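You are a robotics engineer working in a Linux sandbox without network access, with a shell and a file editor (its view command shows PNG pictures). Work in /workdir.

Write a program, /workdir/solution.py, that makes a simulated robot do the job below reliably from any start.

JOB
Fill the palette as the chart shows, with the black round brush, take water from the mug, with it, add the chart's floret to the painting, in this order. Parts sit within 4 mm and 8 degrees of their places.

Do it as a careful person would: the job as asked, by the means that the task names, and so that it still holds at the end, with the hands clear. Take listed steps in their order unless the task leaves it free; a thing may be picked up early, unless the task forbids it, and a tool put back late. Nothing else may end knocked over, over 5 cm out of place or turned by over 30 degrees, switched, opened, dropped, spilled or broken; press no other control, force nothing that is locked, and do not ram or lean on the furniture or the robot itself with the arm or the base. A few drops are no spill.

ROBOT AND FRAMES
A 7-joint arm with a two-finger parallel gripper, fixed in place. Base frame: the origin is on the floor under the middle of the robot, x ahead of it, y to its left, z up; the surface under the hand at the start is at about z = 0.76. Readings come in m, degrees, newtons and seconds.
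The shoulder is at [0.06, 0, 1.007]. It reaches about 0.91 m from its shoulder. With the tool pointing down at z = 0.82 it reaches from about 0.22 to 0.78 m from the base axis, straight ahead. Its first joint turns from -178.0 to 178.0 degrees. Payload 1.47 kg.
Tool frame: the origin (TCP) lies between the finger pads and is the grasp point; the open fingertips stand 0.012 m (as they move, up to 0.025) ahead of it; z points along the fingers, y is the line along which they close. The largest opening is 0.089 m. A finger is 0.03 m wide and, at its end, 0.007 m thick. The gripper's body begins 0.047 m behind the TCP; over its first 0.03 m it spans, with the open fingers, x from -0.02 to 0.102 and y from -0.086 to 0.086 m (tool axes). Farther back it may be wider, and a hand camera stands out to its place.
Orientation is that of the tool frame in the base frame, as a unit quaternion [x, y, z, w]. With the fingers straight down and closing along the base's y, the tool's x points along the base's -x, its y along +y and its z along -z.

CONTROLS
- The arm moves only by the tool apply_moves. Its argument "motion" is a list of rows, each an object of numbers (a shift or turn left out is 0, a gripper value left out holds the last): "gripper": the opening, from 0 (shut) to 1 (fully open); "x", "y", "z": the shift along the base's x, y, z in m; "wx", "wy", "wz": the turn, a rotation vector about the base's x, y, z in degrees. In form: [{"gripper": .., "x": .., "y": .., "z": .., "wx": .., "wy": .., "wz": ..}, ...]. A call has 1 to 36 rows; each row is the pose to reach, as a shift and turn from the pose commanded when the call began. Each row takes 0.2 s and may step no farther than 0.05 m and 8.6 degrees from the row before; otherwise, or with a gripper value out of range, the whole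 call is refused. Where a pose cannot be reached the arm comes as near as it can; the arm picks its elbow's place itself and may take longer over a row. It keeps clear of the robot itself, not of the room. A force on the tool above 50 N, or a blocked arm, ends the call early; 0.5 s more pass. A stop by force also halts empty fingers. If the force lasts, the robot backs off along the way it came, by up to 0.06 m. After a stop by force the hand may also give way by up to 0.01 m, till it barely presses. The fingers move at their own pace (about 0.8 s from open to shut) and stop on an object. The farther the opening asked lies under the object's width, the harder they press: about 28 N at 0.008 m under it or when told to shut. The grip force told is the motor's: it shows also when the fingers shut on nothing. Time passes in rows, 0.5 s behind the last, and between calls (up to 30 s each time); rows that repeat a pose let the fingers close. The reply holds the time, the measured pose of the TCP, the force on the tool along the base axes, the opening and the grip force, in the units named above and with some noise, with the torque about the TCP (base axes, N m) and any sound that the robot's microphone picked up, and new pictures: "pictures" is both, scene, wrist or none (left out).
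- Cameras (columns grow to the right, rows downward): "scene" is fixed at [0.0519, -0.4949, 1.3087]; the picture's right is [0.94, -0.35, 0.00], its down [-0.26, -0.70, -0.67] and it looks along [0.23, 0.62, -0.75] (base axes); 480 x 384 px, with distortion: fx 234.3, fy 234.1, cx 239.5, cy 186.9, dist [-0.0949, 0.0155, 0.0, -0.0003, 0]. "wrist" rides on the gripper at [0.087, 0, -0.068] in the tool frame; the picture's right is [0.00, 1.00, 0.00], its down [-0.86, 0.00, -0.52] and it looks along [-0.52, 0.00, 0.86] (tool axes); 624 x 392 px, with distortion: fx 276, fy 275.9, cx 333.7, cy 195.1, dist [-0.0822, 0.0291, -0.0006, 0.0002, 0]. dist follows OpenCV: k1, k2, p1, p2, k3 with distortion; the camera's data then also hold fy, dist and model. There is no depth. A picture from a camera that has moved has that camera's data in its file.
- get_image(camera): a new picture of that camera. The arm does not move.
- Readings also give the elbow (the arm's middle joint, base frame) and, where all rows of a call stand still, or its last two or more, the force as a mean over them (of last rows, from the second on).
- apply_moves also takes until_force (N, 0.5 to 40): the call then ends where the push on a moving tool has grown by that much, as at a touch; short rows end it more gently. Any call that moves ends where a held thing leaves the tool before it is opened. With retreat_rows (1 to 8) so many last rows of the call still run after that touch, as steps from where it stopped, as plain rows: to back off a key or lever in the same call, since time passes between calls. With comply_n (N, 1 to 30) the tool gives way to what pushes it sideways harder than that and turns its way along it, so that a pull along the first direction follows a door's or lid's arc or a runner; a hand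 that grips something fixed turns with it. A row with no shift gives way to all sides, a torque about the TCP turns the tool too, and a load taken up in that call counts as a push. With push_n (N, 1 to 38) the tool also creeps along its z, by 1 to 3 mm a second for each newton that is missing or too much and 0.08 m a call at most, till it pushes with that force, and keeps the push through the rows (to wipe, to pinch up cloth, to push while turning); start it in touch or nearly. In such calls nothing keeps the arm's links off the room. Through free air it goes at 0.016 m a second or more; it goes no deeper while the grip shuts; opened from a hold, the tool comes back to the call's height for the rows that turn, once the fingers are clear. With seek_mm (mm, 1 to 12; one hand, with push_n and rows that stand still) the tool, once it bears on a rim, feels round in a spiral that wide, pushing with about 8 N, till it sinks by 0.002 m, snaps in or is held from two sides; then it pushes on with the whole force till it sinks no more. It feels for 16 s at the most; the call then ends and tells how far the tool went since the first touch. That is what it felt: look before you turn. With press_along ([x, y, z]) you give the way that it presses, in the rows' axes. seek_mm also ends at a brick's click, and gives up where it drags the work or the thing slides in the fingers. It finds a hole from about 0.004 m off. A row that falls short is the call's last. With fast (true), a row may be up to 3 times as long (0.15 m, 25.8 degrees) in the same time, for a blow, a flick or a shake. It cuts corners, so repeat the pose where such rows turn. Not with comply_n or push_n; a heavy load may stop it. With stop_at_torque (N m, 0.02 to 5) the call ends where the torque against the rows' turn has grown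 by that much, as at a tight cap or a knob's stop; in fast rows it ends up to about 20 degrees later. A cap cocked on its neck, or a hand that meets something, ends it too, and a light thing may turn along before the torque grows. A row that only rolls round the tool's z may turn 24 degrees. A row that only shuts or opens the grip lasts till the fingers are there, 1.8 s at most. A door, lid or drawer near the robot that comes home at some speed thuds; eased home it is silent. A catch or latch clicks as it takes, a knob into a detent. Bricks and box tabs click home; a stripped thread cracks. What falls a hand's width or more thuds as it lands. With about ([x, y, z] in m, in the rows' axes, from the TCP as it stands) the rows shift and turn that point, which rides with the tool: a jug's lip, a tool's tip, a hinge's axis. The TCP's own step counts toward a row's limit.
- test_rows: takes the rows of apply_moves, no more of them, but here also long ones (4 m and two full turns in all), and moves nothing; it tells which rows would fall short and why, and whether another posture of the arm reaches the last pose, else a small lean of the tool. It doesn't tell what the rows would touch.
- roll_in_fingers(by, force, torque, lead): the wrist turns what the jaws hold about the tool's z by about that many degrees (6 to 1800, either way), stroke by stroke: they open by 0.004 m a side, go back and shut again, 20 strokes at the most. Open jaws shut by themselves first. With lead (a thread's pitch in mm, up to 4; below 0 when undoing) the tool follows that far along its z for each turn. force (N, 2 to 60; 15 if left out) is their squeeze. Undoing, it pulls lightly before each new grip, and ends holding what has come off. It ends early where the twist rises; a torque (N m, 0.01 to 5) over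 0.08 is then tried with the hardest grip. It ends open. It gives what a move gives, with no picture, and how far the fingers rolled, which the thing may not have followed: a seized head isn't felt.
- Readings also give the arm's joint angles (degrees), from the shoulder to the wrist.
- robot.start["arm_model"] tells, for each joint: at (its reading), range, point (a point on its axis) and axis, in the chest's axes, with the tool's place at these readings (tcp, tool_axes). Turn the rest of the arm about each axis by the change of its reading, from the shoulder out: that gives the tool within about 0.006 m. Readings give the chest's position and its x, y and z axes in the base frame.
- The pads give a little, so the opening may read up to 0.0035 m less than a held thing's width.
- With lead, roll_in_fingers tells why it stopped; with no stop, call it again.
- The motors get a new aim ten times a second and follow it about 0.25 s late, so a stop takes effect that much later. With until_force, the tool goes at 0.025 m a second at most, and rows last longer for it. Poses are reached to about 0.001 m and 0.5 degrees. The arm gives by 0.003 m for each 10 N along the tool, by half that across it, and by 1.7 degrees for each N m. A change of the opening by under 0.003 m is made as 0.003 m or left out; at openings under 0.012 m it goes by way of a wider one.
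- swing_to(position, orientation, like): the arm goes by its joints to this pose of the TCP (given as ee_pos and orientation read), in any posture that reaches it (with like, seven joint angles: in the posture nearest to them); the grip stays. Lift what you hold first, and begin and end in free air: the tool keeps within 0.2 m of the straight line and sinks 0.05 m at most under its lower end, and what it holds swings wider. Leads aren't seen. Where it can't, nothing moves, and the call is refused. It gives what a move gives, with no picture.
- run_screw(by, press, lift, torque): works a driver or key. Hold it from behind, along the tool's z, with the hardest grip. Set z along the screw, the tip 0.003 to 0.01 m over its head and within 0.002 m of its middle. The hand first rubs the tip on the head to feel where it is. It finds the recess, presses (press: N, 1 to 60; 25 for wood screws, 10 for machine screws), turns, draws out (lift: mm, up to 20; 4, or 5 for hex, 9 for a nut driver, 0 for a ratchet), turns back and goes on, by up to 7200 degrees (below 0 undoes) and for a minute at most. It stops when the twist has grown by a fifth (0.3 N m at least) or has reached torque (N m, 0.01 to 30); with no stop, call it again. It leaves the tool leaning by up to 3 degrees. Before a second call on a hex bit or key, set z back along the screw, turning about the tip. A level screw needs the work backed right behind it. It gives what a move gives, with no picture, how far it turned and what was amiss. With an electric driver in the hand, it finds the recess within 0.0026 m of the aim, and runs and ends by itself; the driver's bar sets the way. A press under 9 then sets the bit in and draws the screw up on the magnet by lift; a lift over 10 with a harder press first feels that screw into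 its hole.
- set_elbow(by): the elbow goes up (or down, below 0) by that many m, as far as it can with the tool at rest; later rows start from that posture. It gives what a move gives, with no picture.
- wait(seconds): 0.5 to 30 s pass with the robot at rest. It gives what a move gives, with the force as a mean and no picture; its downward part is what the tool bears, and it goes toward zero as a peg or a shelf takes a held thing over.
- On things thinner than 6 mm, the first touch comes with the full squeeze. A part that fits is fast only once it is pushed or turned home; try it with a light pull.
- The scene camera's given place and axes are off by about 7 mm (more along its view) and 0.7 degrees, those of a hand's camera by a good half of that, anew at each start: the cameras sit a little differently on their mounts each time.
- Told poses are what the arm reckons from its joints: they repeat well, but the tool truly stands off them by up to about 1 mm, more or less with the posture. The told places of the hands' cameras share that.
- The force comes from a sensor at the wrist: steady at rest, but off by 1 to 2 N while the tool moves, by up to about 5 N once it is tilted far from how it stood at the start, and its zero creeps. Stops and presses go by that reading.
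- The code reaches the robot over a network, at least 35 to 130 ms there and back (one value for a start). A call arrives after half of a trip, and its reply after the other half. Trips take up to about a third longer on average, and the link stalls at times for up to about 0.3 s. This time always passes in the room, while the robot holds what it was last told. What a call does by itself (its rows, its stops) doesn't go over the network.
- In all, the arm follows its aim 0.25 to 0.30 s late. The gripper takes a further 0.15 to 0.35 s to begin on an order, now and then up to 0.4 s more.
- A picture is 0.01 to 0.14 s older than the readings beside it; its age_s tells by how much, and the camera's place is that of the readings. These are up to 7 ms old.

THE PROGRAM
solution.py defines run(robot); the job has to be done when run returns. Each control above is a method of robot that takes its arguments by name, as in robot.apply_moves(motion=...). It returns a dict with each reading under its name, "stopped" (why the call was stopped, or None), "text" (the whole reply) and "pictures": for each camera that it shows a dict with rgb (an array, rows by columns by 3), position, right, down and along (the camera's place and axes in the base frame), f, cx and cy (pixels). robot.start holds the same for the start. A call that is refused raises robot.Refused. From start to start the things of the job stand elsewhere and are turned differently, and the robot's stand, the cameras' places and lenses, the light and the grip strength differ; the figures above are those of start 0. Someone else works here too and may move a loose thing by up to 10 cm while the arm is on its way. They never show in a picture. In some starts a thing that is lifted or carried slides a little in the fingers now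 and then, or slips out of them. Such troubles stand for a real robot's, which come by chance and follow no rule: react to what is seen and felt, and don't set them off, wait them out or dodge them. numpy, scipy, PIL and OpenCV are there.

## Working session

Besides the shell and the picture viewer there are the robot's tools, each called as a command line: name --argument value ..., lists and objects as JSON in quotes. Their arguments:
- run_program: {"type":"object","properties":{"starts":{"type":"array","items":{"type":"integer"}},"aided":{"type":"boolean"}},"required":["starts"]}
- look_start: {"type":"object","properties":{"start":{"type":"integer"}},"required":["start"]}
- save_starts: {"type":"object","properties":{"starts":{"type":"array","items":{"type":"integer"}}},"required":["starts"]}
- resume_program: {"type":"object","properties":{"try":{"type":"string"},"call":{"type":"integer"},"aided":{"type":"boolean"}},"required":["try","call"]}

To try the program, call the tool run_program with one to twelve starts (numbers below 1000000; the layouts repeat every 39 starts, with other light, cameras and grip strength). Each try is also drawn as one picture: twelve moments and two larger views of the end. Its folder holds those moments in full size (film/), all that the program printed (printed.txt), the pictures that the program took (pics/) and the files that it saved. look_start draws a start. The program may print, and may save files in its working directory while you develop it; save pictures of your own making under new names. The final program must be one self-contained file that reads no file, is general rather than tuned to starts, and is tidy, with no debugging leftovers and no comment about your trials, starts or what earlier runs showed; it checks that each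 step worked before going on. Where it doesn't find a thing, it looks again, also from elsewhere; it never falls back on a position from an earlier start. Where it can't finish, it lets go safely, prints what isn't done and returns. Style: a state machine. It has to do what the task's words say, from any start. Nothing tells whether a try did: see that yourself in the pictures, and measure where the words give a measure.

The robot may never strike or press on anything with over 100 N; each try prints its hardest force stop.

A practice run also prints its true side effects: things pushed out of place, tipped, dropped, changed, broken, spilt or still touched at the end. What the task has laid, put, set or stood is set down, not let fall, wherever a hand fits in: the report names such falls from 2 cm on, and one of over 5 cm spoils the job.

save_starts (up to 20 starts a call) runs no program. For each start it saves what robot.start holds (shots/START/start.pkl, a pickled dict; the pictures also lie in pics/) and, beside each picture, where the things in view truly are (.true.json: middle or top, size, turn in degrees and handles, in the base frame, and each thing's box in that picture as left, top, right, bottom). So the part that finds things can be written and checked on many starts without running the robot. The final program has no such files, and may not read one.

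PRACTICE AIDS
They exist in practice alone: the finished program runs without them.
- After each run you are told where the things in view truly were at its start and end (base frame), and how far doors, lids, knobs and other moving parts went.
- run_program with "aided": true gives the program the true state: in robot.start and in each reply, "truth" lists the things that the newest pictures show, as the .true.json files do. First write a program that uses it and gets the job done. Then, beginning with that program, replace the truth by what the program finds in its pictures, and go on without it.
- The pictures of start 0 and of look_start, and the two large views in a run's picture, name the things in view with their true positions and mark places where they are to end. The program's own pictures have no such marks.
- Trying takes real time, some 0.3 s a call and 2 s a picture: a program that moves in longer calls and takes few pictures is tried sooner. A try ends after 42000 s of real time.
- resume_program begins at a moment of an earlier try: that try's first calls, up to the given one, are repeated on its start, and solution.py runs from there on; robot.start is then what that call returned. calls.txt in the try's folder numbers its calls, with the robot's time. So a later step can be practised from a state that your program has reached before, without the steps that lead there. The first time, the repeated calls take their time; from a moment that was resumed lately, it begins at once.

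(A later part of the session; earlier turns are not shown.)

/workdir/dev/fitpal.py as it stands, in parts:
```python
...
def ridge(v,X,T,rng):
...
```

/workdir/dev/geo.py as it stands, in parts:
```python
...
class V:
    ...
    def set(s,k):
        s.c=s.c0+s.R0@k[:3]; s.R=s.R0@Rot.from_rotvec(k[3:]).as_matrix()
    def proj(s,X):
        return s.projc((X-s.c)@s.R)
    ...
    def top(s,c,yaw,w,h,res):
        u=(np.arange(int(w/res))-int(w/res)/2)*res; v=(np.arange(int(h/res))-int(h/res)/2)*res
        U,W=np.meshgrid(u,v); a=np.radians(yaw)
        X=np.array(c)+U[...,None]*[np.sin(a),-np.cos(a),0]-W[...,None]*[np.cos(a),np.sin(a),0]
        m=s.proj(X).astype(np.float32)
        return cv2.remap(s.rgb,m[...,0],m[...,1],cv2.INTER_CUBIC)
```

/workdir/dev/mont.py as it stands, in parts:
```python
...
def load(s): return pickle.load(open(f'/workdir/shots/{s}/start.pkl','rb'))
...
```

View /workdir/v/a.png

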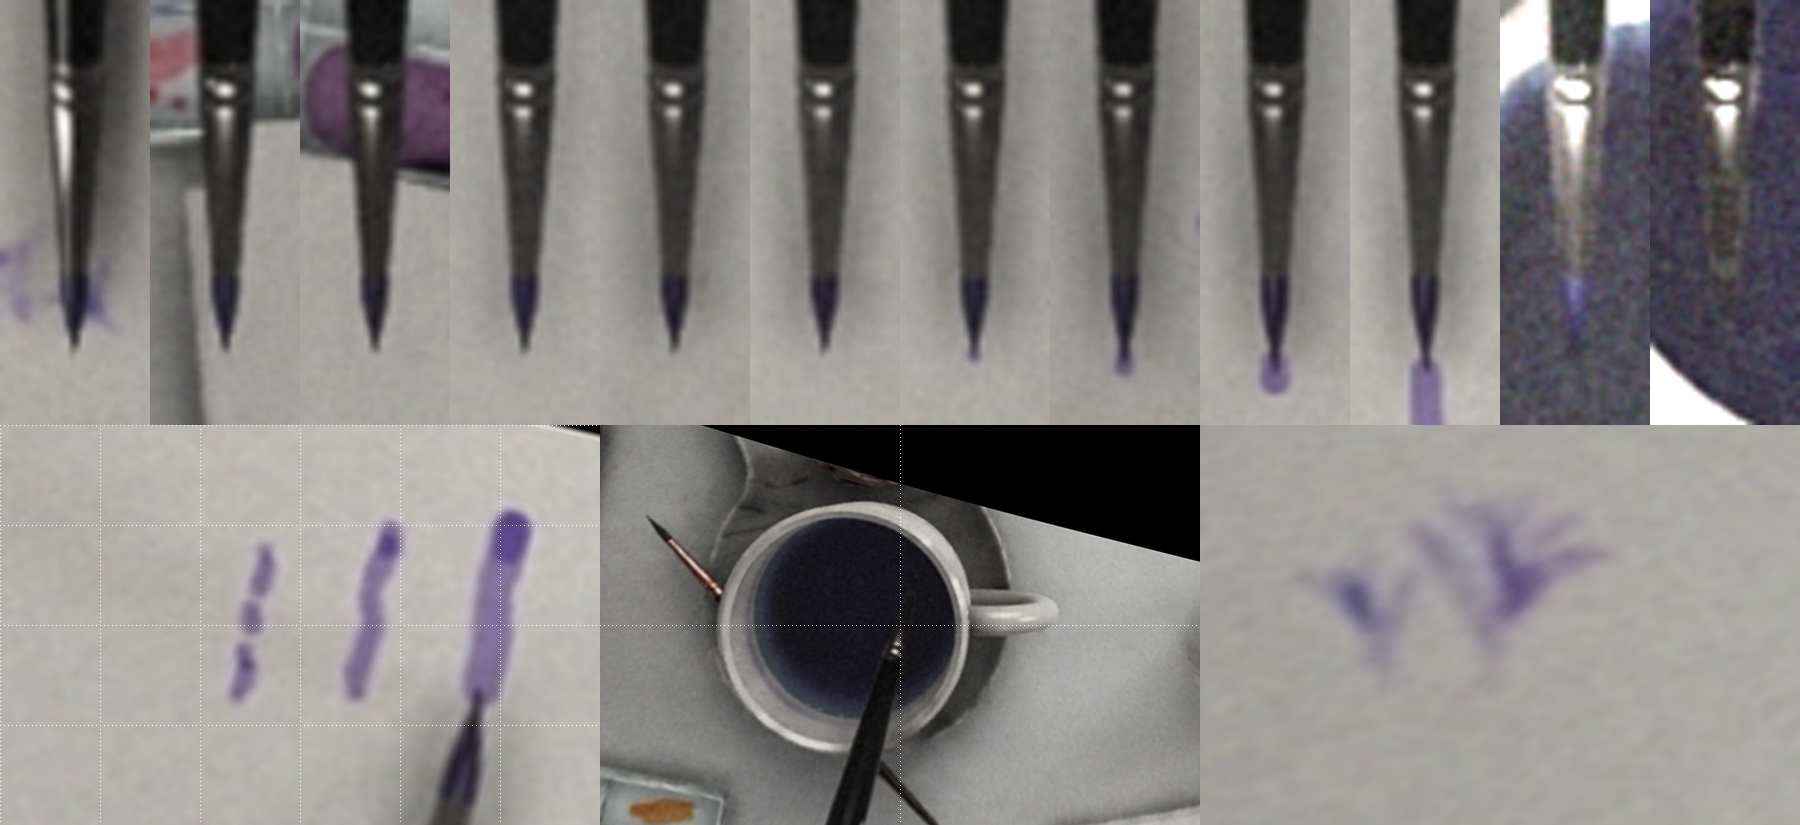

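```bash
cd /workdir
cat > dev/t1.py <<'E'
from geo import *
from fitpal import ridge,Vs
P=np.load('dev/P3.npy'); R=Rot.from_euler('z',P[9]).as_matrix()
for v in Vs: v.set(P[:6])
def fit(name,axis,pos,z,lo,hi):
    t=np.linspace(lo,hi,30)
    def pts(p):
        X=np.c_[t,np.full(30,p[0]),np.full(30,p[1])] if axis==0 else np.c_[np.full(30,p[0]),t,np.full(30,p[1])]
        return X@R.T+P[6:9],np.tile(R[:,axis],(30,1))
    p=np.array([pos,z])
    for rng in (5,4,3,2,2):
        M=[ridge(v,pts(p)[0]+P[17+3*i:20+3*i],pts(p)[1],rng) for i,v in enumerate(Vs)]
        f=lambda p:np.concatenate([((v.proj(pts(p)[0][ok]+P[17+3*i:20+3*i])-q[ok])*n[ok]).sum(1) for i,(v,(ok,q,n)) in enumerate(zip(Vs,M))])
        o=least_squares(f,p,x_scale=1e-3,loss='cauchy',f_scale=0.4);p=o.x
    print(name,p*1e3,len(o.fun),np.median(abs(o.fun)))
fit('near',1,0.047,0.0064,-0.11,0.11);fit('far',1,0.133,0.0064,-0.11,0.11);fit('rib',1,0.106,0.001,-0.11,0.11)
for y in(-0.1184,0.1184):fit('side',0,y,0.0064,0.055,0.125)
for y in(-0.058,0,0.058):fit('rib',0,y,0.001,0.055,0.125)
# lid floor height by photo-consistency of the stains
for z in np.arange(0.760,0.7675,0.0005):
    c=P[6:9]+R@[0.078,0,0];c[2]=z
    I=[v.top(c,np.degrees(P[9]),0.22,0.04,0.0005).astype(float) for v in Vs]
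    I=np.array([np.where(i.sum(2)>150,(i[...,1]-i[...,2])/(i.sum(2)+1),np.nan) for i in I]); print(round(z,4),np.nanmean(np.nanvar(I,0))*1e4//0.001/1000,end='; ')
E
python3 dev/t1.py 2>&1 | tail -12
```

```text
/workdir/dev/t1.py:23: RuntimeWarning: Degrees of freedom <= 0 for slice.
  I=np.array([np.where(i.sum(2)>150,(i[...,1]-i[...,2])/(i.sum(2)+1),np.nan) for i in I]); print(round(z,4),np.nanmean(np.nanvar(I,0))*1e4//0.001/1000,end='; ')
near [47.166  2.595] 376 0.25472079368617184
far [132.756   2.239] 189 0.25340925879392245
rib [104.249  -0.381] 301 0.2540590371247547
side [-118.072    2.744] 261 0.24655158465270355
side [118.3     1.508] 294 0.2500631999790338
rib [-59.218  -0.912] 354 0.24994502671179142
rib [-0.131 -0.789] 354 0.24958188900373252
rib [57.915 -0.707] 351 0.24875856370793398
0.76 1.469; 0.7605 1.077; 0.761 0.843; 0.7615 0.789; 0.762 0.923; 0.7625 1.225; 0.763 1.656; 0.7635 2.18; 0.764 2.762; 0.7645 3.38; 0.765 3.998; 0.7655 4.612; 0.766 5.205; 0.7665 5.785; 0.767 6.334; 
```

```bash
cd /workdir && mkdir -p src
cat > src/10_base.py <<'E'
"""Fill the palette after the chart, wet the black brush in the mug and paint the floret.

Lengths are in metres and angles in degrees, in the base frame unless a name says otherwise.
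All seeing is done with the wrist camera, whose mount is first measured against the palette.
"""
from dataclasses import dataclass
from enum import Enum, auto

import cv2
import numpy as np
from scipy import ndimage
from scipy.optimize import least_squares, linear_sum_assignment
from scipy.spatial.transform import Rotation

# The robot and its desk.
DESK_Z = 0.76
SHOULDER = np.array([0.06, 0.0, 1.007])
UP = np.array([0.0, 0.0, 1.0])
FULL_OPENING = 0.089
CAMERA_IN_TOOL = np.array([0.087, 0.0, -0.068])
LOOK_DOWN = 31.0  # the tool's lean at which the wrist camera looks straight down


# ---------------------------------------------------------------- geometry

def unit(vector):
    return vector / np.linalg.norm(vector, axis=-1, keepdims=True)


def wrap(angle, period=360.0):
    return (angle + period / 2) % period - period / 2


def bearing(vector):
    return float(np.degrees(np.arctan2(vector[1], vector[0])))


def toward(angle):
    return np.array([np.cos(np.radians(angle)), np.sin(np.radians(angle)), 0.0])


def spin(angle):
    return np.column_stack([toward(angle), toward(angle + 90), UP])


def at_height(point, z):
    return np.array([point[0], point[1], z])


def apart(a, b):
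    """Level distance between two points."""
    return float(np.hypot(a[0] - b[0], a[1] - b[1]))


def tool_axes(heading, lean):
    """The tool with its camera side toward `heading` and its fingers leaning that way."""
    return Rotation.from_euler("ZYX", [heading, -lean, 180], degrees=True).as_matrix()


def finger_reach(opening):
    """How far the fingertips stand ahead of the TCP."""
    return float(np.interp(opening, [0.0, 0.018, 0.029, 0.040, 0.062, 0.089],
                           [0.024, 0.025, 0.0247, 0.0236, 0.020, 0.012]))


def disc(radius):
    size = 2 * int(round(radius)) + 1
    return cv2.getStructuringElement(cv2.MORPH_ELLIPSE, (size, size))


def blur(image, sigma):
    return cv2.GaussianBlur(image, (0, 0), sigma)


def read_at(image, pixels):
    """Interpolated values of an image at (column, row) places."""
    if image.ndim == 3:
        return np.stack([read_at(image[..., k], pixels) for k in range(3)], axis=-1)
    return ndimage.map_coordinates(image, [pixels[..., 1], pixels[..., 0]], order=1, mode="nearest")


def peaks(profiles, offsets):
    """Where each row of `profiles` is highest, to a fraction of a step, and how high."""
    rows = np.arange(len(profiles))
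    best = profiles[:, 1:-1].argmax(axis=1) + 1
    before, top, after = (profiles[rows, best + k] for k in (-1, 0, 1))
    shift = np.clip((after - before) / np.maximum(2 * (2 * top - before - after), 1e-9), -1, 1)
    return offsets[best] + shift * (offsets[1] - offsets[0]), top


# ---------------------------------------------------------------- pictures

class View:
    """A wrist picture with its camera. `mount` is the shift and turn that the told pose lacks."""

    def __init__(self, reply, mount):
        picture = reply["pictures"]["wrist"]
        self.rgb = np.asarray(picture["rgb"], np.float32)
        self.grey = self.rgb.mean(axis=2)
        self.focal = np.array([picture["f"], picture.get("fy", picture["f"])])
        self.middle = np.array([picture["cx"], picture["cy"]])
        self.dist = np.array(picture.get("dist", np.zeros(5)), float)
        self.told_eye = np.array(picture["position"], float)
        self.told_axes = Rotation.from_matrix(
            np.column_stack([picture["right"], picture["down"], picture["along"]])).as_matrix()
        self.tcp = np.array(reply["ee_pos"], float)
        self.tool = Rotation.from_quat(reply["orientation"]).as_matrix()
        self.remount(mount)
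        self.clear = self._beside_fingers(reply["opening"])

    def remount(self, mount):
        self.eye = self.told_eye + self.told_axes @ mount[:3]
        self.axes = self.told_axes @ Rotation.from_rotvec(mount[3:]).as_matrix()

    def _beside_fingers(self, opening):
        """1 in the pixels that show the room, 0 on the gripper and along the picture's edge."""
        mask = np.zeros(self.grey.shape, np.float32)
        mask[3:-3, 3:-3] = 1
        tip, inner = finger_reach(opening), opening / 2 - 0.001
        parts = [(0.016, inner + 0.009, tip - 0.020, tip + 0.001),
                 (0.016, inner + 0.017, tip - 0.065, tip - 0.017),
                 (0.020, inner + 0.028, tip - 0.070, tip - 0.040),
                 (0.020, 0.075, tip - 0.075, tip - 0.058)]
        for side in (-1, 1):
            for half, outer, back, front in parts:
                corners = np.array([[x, side * y, z] for x in (-half, half)
                                    for y in (inner, outer) for z in (back, front)])
                outline = self.project(self.from_tool(corners)).round().astype(np.int32)
                cv2.fillConvexPoly(mask, cv2.convexHull(outline), 0)
        return mask

    def from_tool(self, points):
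        return self.tcp + points @ self.tool.T

    def to_tool(self, points):
        return (points - self.tcp) @ self.tool

    def project(self, points):
        local = (points - self.eye) @ self.axes
        depth = np.maximum(local[..., 2], 1e-3)
        x, y = np.clip(local[..., 0] / depth, -3, 3), np.clip(local[..., 1] / depth, -3, 3)
        k1, k2, p1, p2, k3 = self.dist
        r2 = x * x + y * y
        radial = 1 + r2 * (k1 + r2 * (k2 + r2 * k3))
        bent = np.stack([x * radial + 2 * p1 * x * y + p2 * (r2 + 2 * x * x),
                         y * radial + p1 * (r2 + 2 * y * y) + 2 * p2 * x * y], axis=-1)
        return bent * self.focal + self.middle

    def rays(self, pixels):
        bent = (np.asarray(pixels, float) - self.middle) / self.focal
        flat = cv2.undistortPoints(bent.reshape(-1, 1, 2), np.eye(3), self.dist).reshape(bent.shape)
        return unit(np.concatenate([flat, np.ones_like(flat[..., :1])], axis=-1)) @ self.axes.T

    def on_level(self, pixels, z):
        rays = self.rays(pixels)
        return self.eye + rays * ((z - self.eye[2]) / rays[..., 2:])

    def shows(self, points):
        return read_at(self.clear, self.project(np.atleast_2d(points))) > 0.99

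    def colour(self, points):
        return read_at(self.rgb, self.project(points))


class Plan:
    """A view redrawn as a map of the level plane through `centre`; rows run along x."""

    def __init__(self, view, centre, half, step):
        count = np.round(np.broadcast_to(half, 2) / step).astype(int)
        x, y = np.mgrid[-count[0]:count[0] + 1, -count[1]:count[1] + 1] * step
        self.step = step
        self.points = centre + np.stack([x, y, 0 * x], axis=-1)
        pixels = view.project(self.points).astype(np.float32)
        self.rgb = cv2.remap(view.rgb, pixels, None, cv2.INTER_LINEAR, borderMode=cv2.BORDER_REPLICATE)
        self.seen = cv2.remap(view.clear, pixels, None, cv2.INTER_LINEAR) > 0.99
        self.grey = self.rgb.mean(axis=2)

    def white(self):
        """The colour in which the pale desk shows."""
        pale = self.seen & (np.ptp(self.rgb, axis=2) < 0.3 * self.grey)
        if pale.sum() < 20:
            return np.full(3, 160.0)
        low, high = np.percentile(self.grey[pale], [50, 80])
        return self.rgb[pale & (self.grey >= low) & (self.grey <= high)].mean(axis=0)


E
cat > src/20_palette.py <<'E'
# ---------------------------------------------------------------- the palette

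SLOT_PITCH = 0.0385
SLOT_ROW = 0.0194  # from the palette's middle line to the middle of a row
DIVIDER_HEIGHT = 0.0055
FLOOR_HEIGHT = 0.0012


def palette_lines(spacing):
    """Points on the bright tops of the palette's walls, and the way that each wall runs.

    The origin is amid the slots, level with the dividers' tops; x points to the open lid.
    """
    crosswise = [(y * SLOT_PITCH + side * 0.0115, 0.0, row * 0.007, row * 0.032)
                 for y in np.arange(-2.5, 3) for side in (-1, 1) for row in (-1, 1)]
    crosswise += [(y, 0.0064, -0.038, 0.038) for y in (-0.1184, 0.1184)]
    crosswise += [(y, 0.0024, 0.053, 0.128) for y in (-0.1183, 0.1183)]
    crosswise += [(y, -0.0008, 0.053, 0.128) for y in (-0.0592, -0.0001, 0.0579)]
    lengthwise = [(x, 0.0, -0.11, 0.11) for x in (-0.0365, -0.0023, 0.0023, 0.0365)]
    lengthwise += [(x, z, -0.11, 0.11) for x, z in
                   ((-0.0431, 0.0064), (0.0431, 0.0064), (0.1042, -0.0005), (0.1329, 0.0024))]
    points, ways = [], []
    for axis, lines in enumerate((crosswise, lengthwise)):
        for place, z, first, last in lines:
            for run in np.linspace(first, last, int(abs(last - first) / spacing) + 1):
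                points.append([run, place, z] if axis == 0 else [place, run, z])
                ways.append(np.eye(3)[axis])
    return np.array(points), np.array(ways)


WALL_POINTS, WALL_WAYS = palette_lines(0.006)


@dataclass
class Palette:
    centre: np.ndarray
    yaw: float

    @property
    def desk_z(self):
        return self.centre[2] - DIVIDER_HEIGHT

    def place(self, local):
        return self.centre + np.asarray(local) @ spin(self.yaw).T

    def local(self, points):
        return (points - self.centre) @ spin(self.yaw)

    def slot(self, index):
        """Slots count as the chart reads: the hinge's row first, each from left to right."""
        row, column = divmod(index, 6)
        return self.place([SLOT_ROW * (1 - 2 * row), (2.5 - column) * SLOT_PITCH, 0.0])

    def covers(self, points, margin=0.0):
        local = self.local(points)
        return (abs(local[..., 0] - 0.045) < 0.089 + margin) & (abs(local[..., 1]) < 0.119 + margin)


def spot_palette(view, centre, half, yaws):
    """The pose, within `half` of `centre`, in which the palette's walls best match bright lines."""
    step, reach = 0.0015, 120
    plan = Plan(view, centre, np.asarray(half) + reach * step, step)
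    shade = np.log(plan.grey + 10)
    lines = np.clip(blur(shade, 0.7) - blur(shade, 2.0), -0.04, 0.04) * plan.seen
    model = palette_lines(step)[0]
    best, found = -np.inf, None
    for yaw in yaws:
        cells = np.round((model @ spin(yaw).T)[:, :2] / step).astype(int) + reach
        stencil = np.zeros((2 * reach + 1, 2 * reach + 1), np.float32)
        stencil[cells[:, 0], cells[:, 1]] = 1
        _, score, _, (column, row) = cv2.minMaxLoc(cv2.matchTemplate(lines, stencil, cv2.TM_CCORR))
        if score > best:
            best, found = score, Palette(plan.points[row + reach, column + reach], float(yaw))
    return found


def match_walls(view, palette, reach):
    """For wall points with a bright line within `reach` pixels: index, that pixel, its normal."""
    points = palette.place(WALL_POINTS)
    pixels = view.project(points)
    ways = unit(view.project(palette.place(WALL_POINTS + 1e-4 * WALL_WAYS)) - pixels + 1e-12)
    normals = ways[:, ::-1] * [-1, 1]
    offsets = np.arange(-reach - 2, reach + 2.01, 0.5)
    shade = np.log(blur(view.grey, 0.8) + 10)
    across = read_at(shade, pixels[:, None] + normals[:, None] * offsets[:, None])
    left, top, right = across[:, :-8], across[:, 4:-4], across[:, 8:]
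    shift, height = peaks(top - np.maximum(left, right) / 2 - (left + right) / 4, offsets[4:-4])
    good = np.flatnonzero((height > 0.02) & (abs(shift) < reach - 0.25) & view.shows(points))
    return good, (pixels + normals * shift[:, None])[good], normals[good]


def wall_misfit(view, palette, matches):
    index, pixels, normals = matches
    return ((view.project(palette.place(WALL_POINTS[index])) - pixels) * normals).sum(axis=1)


def fit_palette(view, guess):
    """The palette's pose refined in one view, or None if it is not about there."""
    pose = np.append(guess.centre, guess.yaw)
    for reach in (3.0, 2.0, 1.5):
        matches = match_walls(view, Palette(pose[:3], pose[3]), reach)
        if len(matches[0]) < 40:
            return None
        fit = least_squares(
            lambda p: np.append(wall_misfit(view, Palette(p[:3], p[3]), matches),
                                (p[2] - guess.centre[2]) * 100),
            pose, x_scale=[1e-3, 1e-3, 1e-3, 0.5], loss="cauchy", f_scale=0.5, max_nfev=20)
        pose = fit.x
    palette = Palette(pose[:3], pose[3])
    share = (abs(fit.fun) < 0.7).sum() / max(view.shows(palette.place(WALL_POINTS)).sum(), 1)
    return palette if share > 0.4 else None


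def find_palette(view, near=None):
    """The palette anywhere in the view, or within a centimetre of the pose `near`."""
    if near is not None:
        return fit_palette(view, spot_palette(view, near.centre, 0.012, near.yaw + np.arange(-2, 3)))
    middle = view.on_level(view.middle, DESK_Z + DIVIDER_HEIGHT)
    return fit_palette(view, spot_palette(view, middle, (0.22, 0.3), np.arange(-180, 180, 2.0)))


def measure_mount(views, palettes):
    """The camera's mount that makes the palette stand in one place in all views, and that place."""
    matches = [match_walls(view, palette, 1.5) for view, palette in zip(views, palettes)]

    def misfit(p):
        errors = []
        for view, match, play in zip(views, matches, p[10:].reshape(-1, 3)):
            view.remount(p[:6])
            errors.append(wall_misfit(view, Palette(p[6:9] + play, np.degrees(p[9])), match))
        errors = np.concatenate(errors)
        softened = 0.4 * np.sign(errors) * np.sqrt(np.log1p((errors / 0.4) ** 2))
        return np.concatenate([softened, p[10:] * 1000, p[:6] * 30])

    start = np.concatenate([np.zeros(6), palettes[0].centre, [np.radians(palettes[0].yaw)],
                            np.ravel([one.centre - palettes[0].centre for one in palettes])])
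    p = least_squares(misfit, start, x_scale=1e-3, max_nfev=40).x
    return p[:6], Palette(p[6:9], float(np.degrees(p[9]))), float(abs(p[10:]).max())


E
cat > src/30_pans.py <<'E'
# ---------------------------------------------------------------- the pans

PAN_HEIGHT = 0.0087  # of the paint's face over the pan's foot
PAINT_HALF = np.array([0.0139, 0.0084])  # half the length and width of that face


@dataclass
class Pan:
    centre: np.ndarray  # the middle of the paint's face
    yaw: float  # the way that its length runs
    colour: np.ndarray  # as a share of white
    half: np.ndarray


def fit_pan(view, centre, yaw, white, slack=0.0012):
    """A pan's level paint face fitted by its four edges, or None if there is no such face."""
    along = np.linspace(-0.75, 0.75, 9)
    stations = np.array([[side, t] for side in (-1, 1) for t in along]
                        + [[t, side] for side in (-1, 1) for t in along])
    normals = np.trunc(stations)
    core = np.array([[a, b] for a in along for b in along]) * 0.85
    centre, half = np.array(centre, float), PAINT_HALF.copy()
    for reach in (0.003, 0.002, 0.0012, 0.0012):
        axes = spin(yaw)[:, :2].T
        inside = view.colour(centre + core * PAINT_HALF @ axes) / white
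        colour = np.median(inside, axis=0)
        weights = np.maximum(1 - colour, 0.02) ** 2
        offsets = np.arange(-reach - 0.0006, reach + 0.00061, 0.0002)
        edge = centre + stations * half @ axes
        across = view.colour(edge[:, None] + (normals @ axes)[:, None] * offsets[:, None])
        paler = np.sqrt(np.maximum((across / white - colour) @ weights / weights.sum(), 0) + 0.1)
        shift, rise = peaks(paler[:, 6:] - paler[:, :-6], offsets[3:-3])
        shown = view.shows(edge)
        arms = stations * half
        design = np.column_stack([normals, arms[:, 0] * normals[:, 1] - arms[:, 1] * normals[:, 0],
                                  abs(normals)])
        damping = np.diag([0.01, 0.01, 1e-6, 0.3, 0.3])
        trust = found = 1.0 * (shown & (rise > 0.025))
        for _ in range(4):
            change = np.linalg.solve((design.T * trust) @ design + damping,
                                     (design.T * trust) @ shift + damping[:, 3:] @ (PAINT_HALF - half))
            miss = shift - design @ change
            trust = found / (1 + (miss / (0.25 * reach)) ** 2)
        centre, yaw, half = centre + change[:2] @ axes, yaw + np.degrees(change[2]), half + change[3:]
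    on_edge = (found * (abs(miss) < 0.5 * slack)).reshape(4, -1).sum(axis=1)
    even = np.percentile(abs(inside - colour).max(axis=1), 85) < 0.16
    if on_edge.min() < 3 or on_edge.sum() < 26 or abs(half - PAINT_HALF).max() > slack or not even:
        return None
    return Pan(centre, wrap(yaw, 180), inside.mean(axis=0), half)


def paint_patches(plan, white):
    """Centre and yaw of each patch of one deep colour that is about as large as a pan's face."""
    tone = blur(plan.rgb / white.astype(np.float32), 0.0007 / plan.step)
    deep = (tone.min(axis=2) < 0.45) & plan.seen
    room = cv2.distanceTransform(deep.astype(np.uint8), cv2.DIST_L2, 5) * plan.step
    span = int(0.03 / plan.step)
    patches = []
    for _ in range(150):
        row, column = np.unravel_index(room.argmax(), room.shape)
        if room[row, column] < 0.005:
            break
        top, left = max(row - span, 0), max(column - span, 0)
        window = np.s_[top:row + span, left:column + span]
        close = np.linalg.norm(plan.points[window] - plan.points[row, column], axis=2) < 0.004
        colour = np.median(tone[window][close], axis=0)
        alike = np.linalg.norm((tone[window] - colour) / (0.11 + 0.2 * colour), axis=2) < 1
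        alike = cv2.morphologyEx(alike.astype(np.uint8), cv2.MORPH_OPEN, disc(0.003 / plan.step))
        labels = cv2.connectedComponents(alike)[1]
        patch = (labels == labels[row - top, column - left]) & (alike > 0)
        room[window][patch | close] = 0
        if 0.5 < patch.sum() * plan.step ** 2 / (4 * PAINT_HALF.prod()) < 1.7:
            (x, y), (length, width), yaw = cv2.minAreaRect(
                (plan.points[window][patch][:, :2] * 1000).astype(np.float32))
            patches.append((np.array([x / 1000, y / 1000, plan.points[0, 0, 2]]),
                            yaw if length > width else yaw + 90))
    return patches


def find_pans(view, centre, half, slack=0.0012):
    """The pans whose faces are level with `centre` and within `half` of it."""
    plan = Plan(view, centre, half, 0.001)
    pans = []
    for place, yaw in paint_patches(plan, plan.white()):
        pan = fit_pan(view, place, yaw, Plan(view, place, 0.05, 0.002).white(), slack)
        if pan is not None and all(apart(pan.centre, other.centre) > 0.008 for other in pans):
            pans.append(pan)
    return pans


E
cat > dev/build.sh <<'E'
#!/bin/sh
# build.sh [dev]: concatenate sources
cd /workdir; cat src/[0-9]*.py > dev/sol.py
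if [ -n "$1" ]; then cat dev/sol.py dev/$1.py > solution.py; else cp dev/sol.py solution.py; fi
E
chmod +x dev/build.sh; cat src/[0-9]*.py > dev/sol.py
cat > dev/t2.py <<'E'
import pickle,glob,time
from sol import *
np.set_printoptions(suppress=True,precision=3,linewidth=170)
L=lambda f:pickle.load(open(f,'rb'))
C={}
for d in sorted(glob.glob('runs/006_start*')):
    rs=[L(f'{d}/{n}.pkl') for n in ('survey','left','right','far','chartfar')]
    vs=[View(r,np.zeros(6)) for r in rs]
    t=time.time(); p=find_palette(vs[0]); t1=time.time()-t
    ps=[p]+[find_palette(v,p) for v in vs[1:]]
    ok=[i for i,q in enumerate(ps) if q is not None]
    t=time.time();m,p,play=measure_mount([vs[i] for i in ok],[ps[i] for i in ok]); t2=time.time()-t
    pickle.dump((m,p.centre,p.yaw),open(d+'/mount.pk','wb'))
    T={t['name']:t for r in rs for t in r['truth'] if t['name'].endswith('pan')}
    msg=''
    for v in vs[:3]:
        v.remount(m); t=time.time(); pans=find_pans(v,at_height(p.centre,p.desk_z+PAN_HEIGHT),(0.25,0.42)); t3=time.time()-t
        E=[];fp=0
        for q in pans:
            n=min(T,key=lambda n:apart(T[n]['centre'],q.centre))
            if apart(T[n]['centre'],q.centre)>0.005: fp+=1; print('FP',q);continue
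            E.append([*(q.centre-T[n]['centre'])[:2]*1e3,wrap(q.yaw-T[n]['yaw']-90,180),*q.half*1e3]); C.setdefault(n,[]).append(q.colour)
        E=np.array(E); msg+=f' | {len(E)} {abs(E[:,:3]).max(0).round(1)} {E[:,3:].mean(0).round(1)}'
    print(d[9:],len(ok),(m[:3]*1e3).round(1),(p.centre*1e3).round(1),round(p.yaw,2),round(play*1e3,2),msg,f'{t1:.1f} {t2:.1f} {t3:.1f}')
for n,c in C.items(): c=np.array(c); print(n,len(c),c.mean(0),c.std(0),(c-c.mean(1)[:,None]).std(0))
E
python3 dev/t2.py
```

```text
FP Pan(centre=array([ 0.471, -0.113,  0.771]), yaw=np.float64(-0.13451565193224724), colour=array([0.167, 0.17 , 0.176], dtype=float32), half=array([0.014, 0.008]))
FP Pan(centre=array([ 0.547, -0.103,  0.771]), yaw=np.float64(-6.434886033250109), colour=array([0.645, 0.239, 0.309], dtype=float32), half=array([0.014, 0.008]))
FP Pan(centre=array([0.556, 0.256, 0.771]), yaw=np.float64(-18.987602504174845), colour=array([0.139, 0.149, 0.179], dtype=float32), half=array([0.014, 0.008]))
FP Pan(centre=array([0.481, 0.263, 0.771]), yaw=np.float64(-0.4512922036949476), colour=array([0.135, 0.252, 0.346], dtype=float32), half=array([0.014, 0.008]))
FP Pan(centre=array([0.511, 0.211, 0.771]), yaw=np.float64(-2.355155047155904), colour=array([0.292, 0.152, 0.144], dtype=float32), half=array([0.014, 0.008]))
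FP Pan(centre=array([ 0.643, -0.131,  0.771]), yaw=np.float64(12.568798414331795), colour=array([0.227, 0.292, 0.219], dtype=float32), half=array([0.014, 0.008]))
FP Pan(centre=array([ 0.476, -0.156,  0.771]), yaw=np.float64(-0.8618330394660347), colour=array([0.749, 0.326, 0.227], dtype=float32), half=array([0.013, 0.008]))
FP Pan(centre=array([ 0.552, -0.154,  0.771]), yaw=np.float64(-1.780731816997104), colour=array([0.562, 0.376, 0.243], dtype=float32), half=array([0.014, 0.008]))
FP Pan(centre=array([0.553, 0.255, 0.771]), yaw=np.float64(-18.949396184478672), colour=array([0.154, 0.162, 0.194], dtype=float32), half=array([0.014, 0.008]))
FP Pan(centre=array([0.478, 0.263, 0.771]), yaw=np.float64(1.4705861878172755), colour=array([0.148, 0.262, 0.35 ], dtype=float32), half=array([0.014, 0.008]))
FP Pan(centre=array([ 0.479, -0.156,  0.771]), yaw=np.float64(-2.565290925811837), colour=array([0.737, 0.302, 0.194], dtype=float32), half=array([0.014, 0.008]))
start0 2 [-5.  -1.7 -0.3] [573.6  48.3 767.8] -11.74 0.46  | 2 [2.  4.2 3.2] [13.7  8. ] | 2 [2.1 3.9 1.2] [13.9  8.4] | 4 [2.3 4.6 1.4] [13.9  8.4] 1.3 0.1 0.1
FP Pan(centre=array([ 0.477, -0.166,  0.762]), yaw=np.float64(5.661937168451317), colour=array([0.168, 0.166, 0.172], dtype=float32), half=array([0.013, 0.007]))
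FP Pan(centre=array([0.478, 0.177, 0.762]), yaw=np.float64(-6.598091991843489), colour=array([0.281, 0.146, 0.137], dtype=float32), half=array([0.013, 0.007]))
FP Pan(centre=array([0.473, 0.229, 0.762]), yaw=np.float64(15.449728511487322), colour=array([0.144, 0.26 , 0.352], dtype=float32), half=array([0.013, 0.007]))
FP Pan(centre=array([0.636, 0.207, 0.762]), yaw=np.float64(-3.229911991300469), colour=array([0.548, 0.16 , 0.161], dtype=float32), half=array([0.013, 0.007]))
FP Pan(centre=array([ 0.546, -0.168,  0.762]), yaw=np.float64(3.5256237884091206), colour=array([0.647, 0.237, 0.306], dtype=float32), half=array([0.013, 0.007]))
FP Pan(centre=array([ 0.613, -0.243,  0.762]), yaw=np.float64(-15.872387737638974), colour=array([0.236, 0.24 , 0.484], dtype=float32), half=array([0.013, 0.007]))
FP Pan(centre=array([ 0.494, -0.25 ,  0.762]), yaw=np.float64(-28.999106990998456), colour=array([0.76 , 0.332, 0.233], dtype=float32), half=array([0.013, 0.008]))
FP Pan(centre=array([ 0.551, -0.228,  0.762]), yaw=np.float64(-22.112529830577557), colour=array([0.575, 0.38 , 0.24 ], dtype=float32), half=array([0.013, 0.008]))Traceback (most recent call last):
  File "/workdir/dev/t2.py", line 23, in <module>
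    E=np.array(E); msg+=f' | {len(E)} {abs(E[:,:3]).max(0).round(1)} {E[:,3:].mean(0).round(1)}'
                                           ~^^^^^^
IndexError: too many indices for array: array is 1-dimensional, but 2 were indexed
```

```bash
cd /workdir && cat > dev/t3.py <<'E'
import pickle,glob,time
from sol import *
np.set_printoptions(suppress=True,precision=4,linewidth=170)
L=lambda f:pickle.load(open(f,'rb'))
ims=[]
for s,n in ((0,'survey'),(1,'survey'),(0,'left'),(1,'far')):
    v=View(L(f'runs/006_start{s}/{n}.pkl'),np.zeros(6))
    middle = v.on_level(v.middle, DESK_Z + DIVIDER_HEIGHT)
    g=spot_palette(v, middle, (0.22, 0.3), np.arange(-180, 180, 2.0)); p=fit_palette(v,g); print(g,p)
    im=cv2.resize((v.rgb*(0.6+0.4*v.clear[...,None])).astype(np.uint8),None,fx=4,fy=4,interpolation=cv2.INTER_CUBIC)
    for q,c in ((g,(255,0,0)),(p,(0,255,0))):
        if q is not None:
            for u in v.project(q.place(WALL_POINTS)): cv2.circle(im,tuple(((u+.5)*4).astype(int)),1,c,-1)
    u=(v.project(g.place([0.04,0,0]))*4).astype(int); ims.append(cv2.getRectSubPix(im,(850,680),tuple(map(float,u))))
cv2.imwrite('v/a.png',np.vstack([np.hstack(ims[:2]),np.hstack(ims[2:])])[...,::-1])
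E
python3 dev/t3.py
```

```text
Palette(centre=array([0.6555, 0.0019, 0.7655]), yaw=170.0) None
Palette(centre=array([ 0.6607, -0.0197,  0.7655]), yaw=168.0) None
Palette(centre=array([0.5567, 0.0543, 0.7655]), yaw=-10.0) None
Palette(centre=array([0.6564, 0.0467, 0.7655]), yaw=-100.0) None
```

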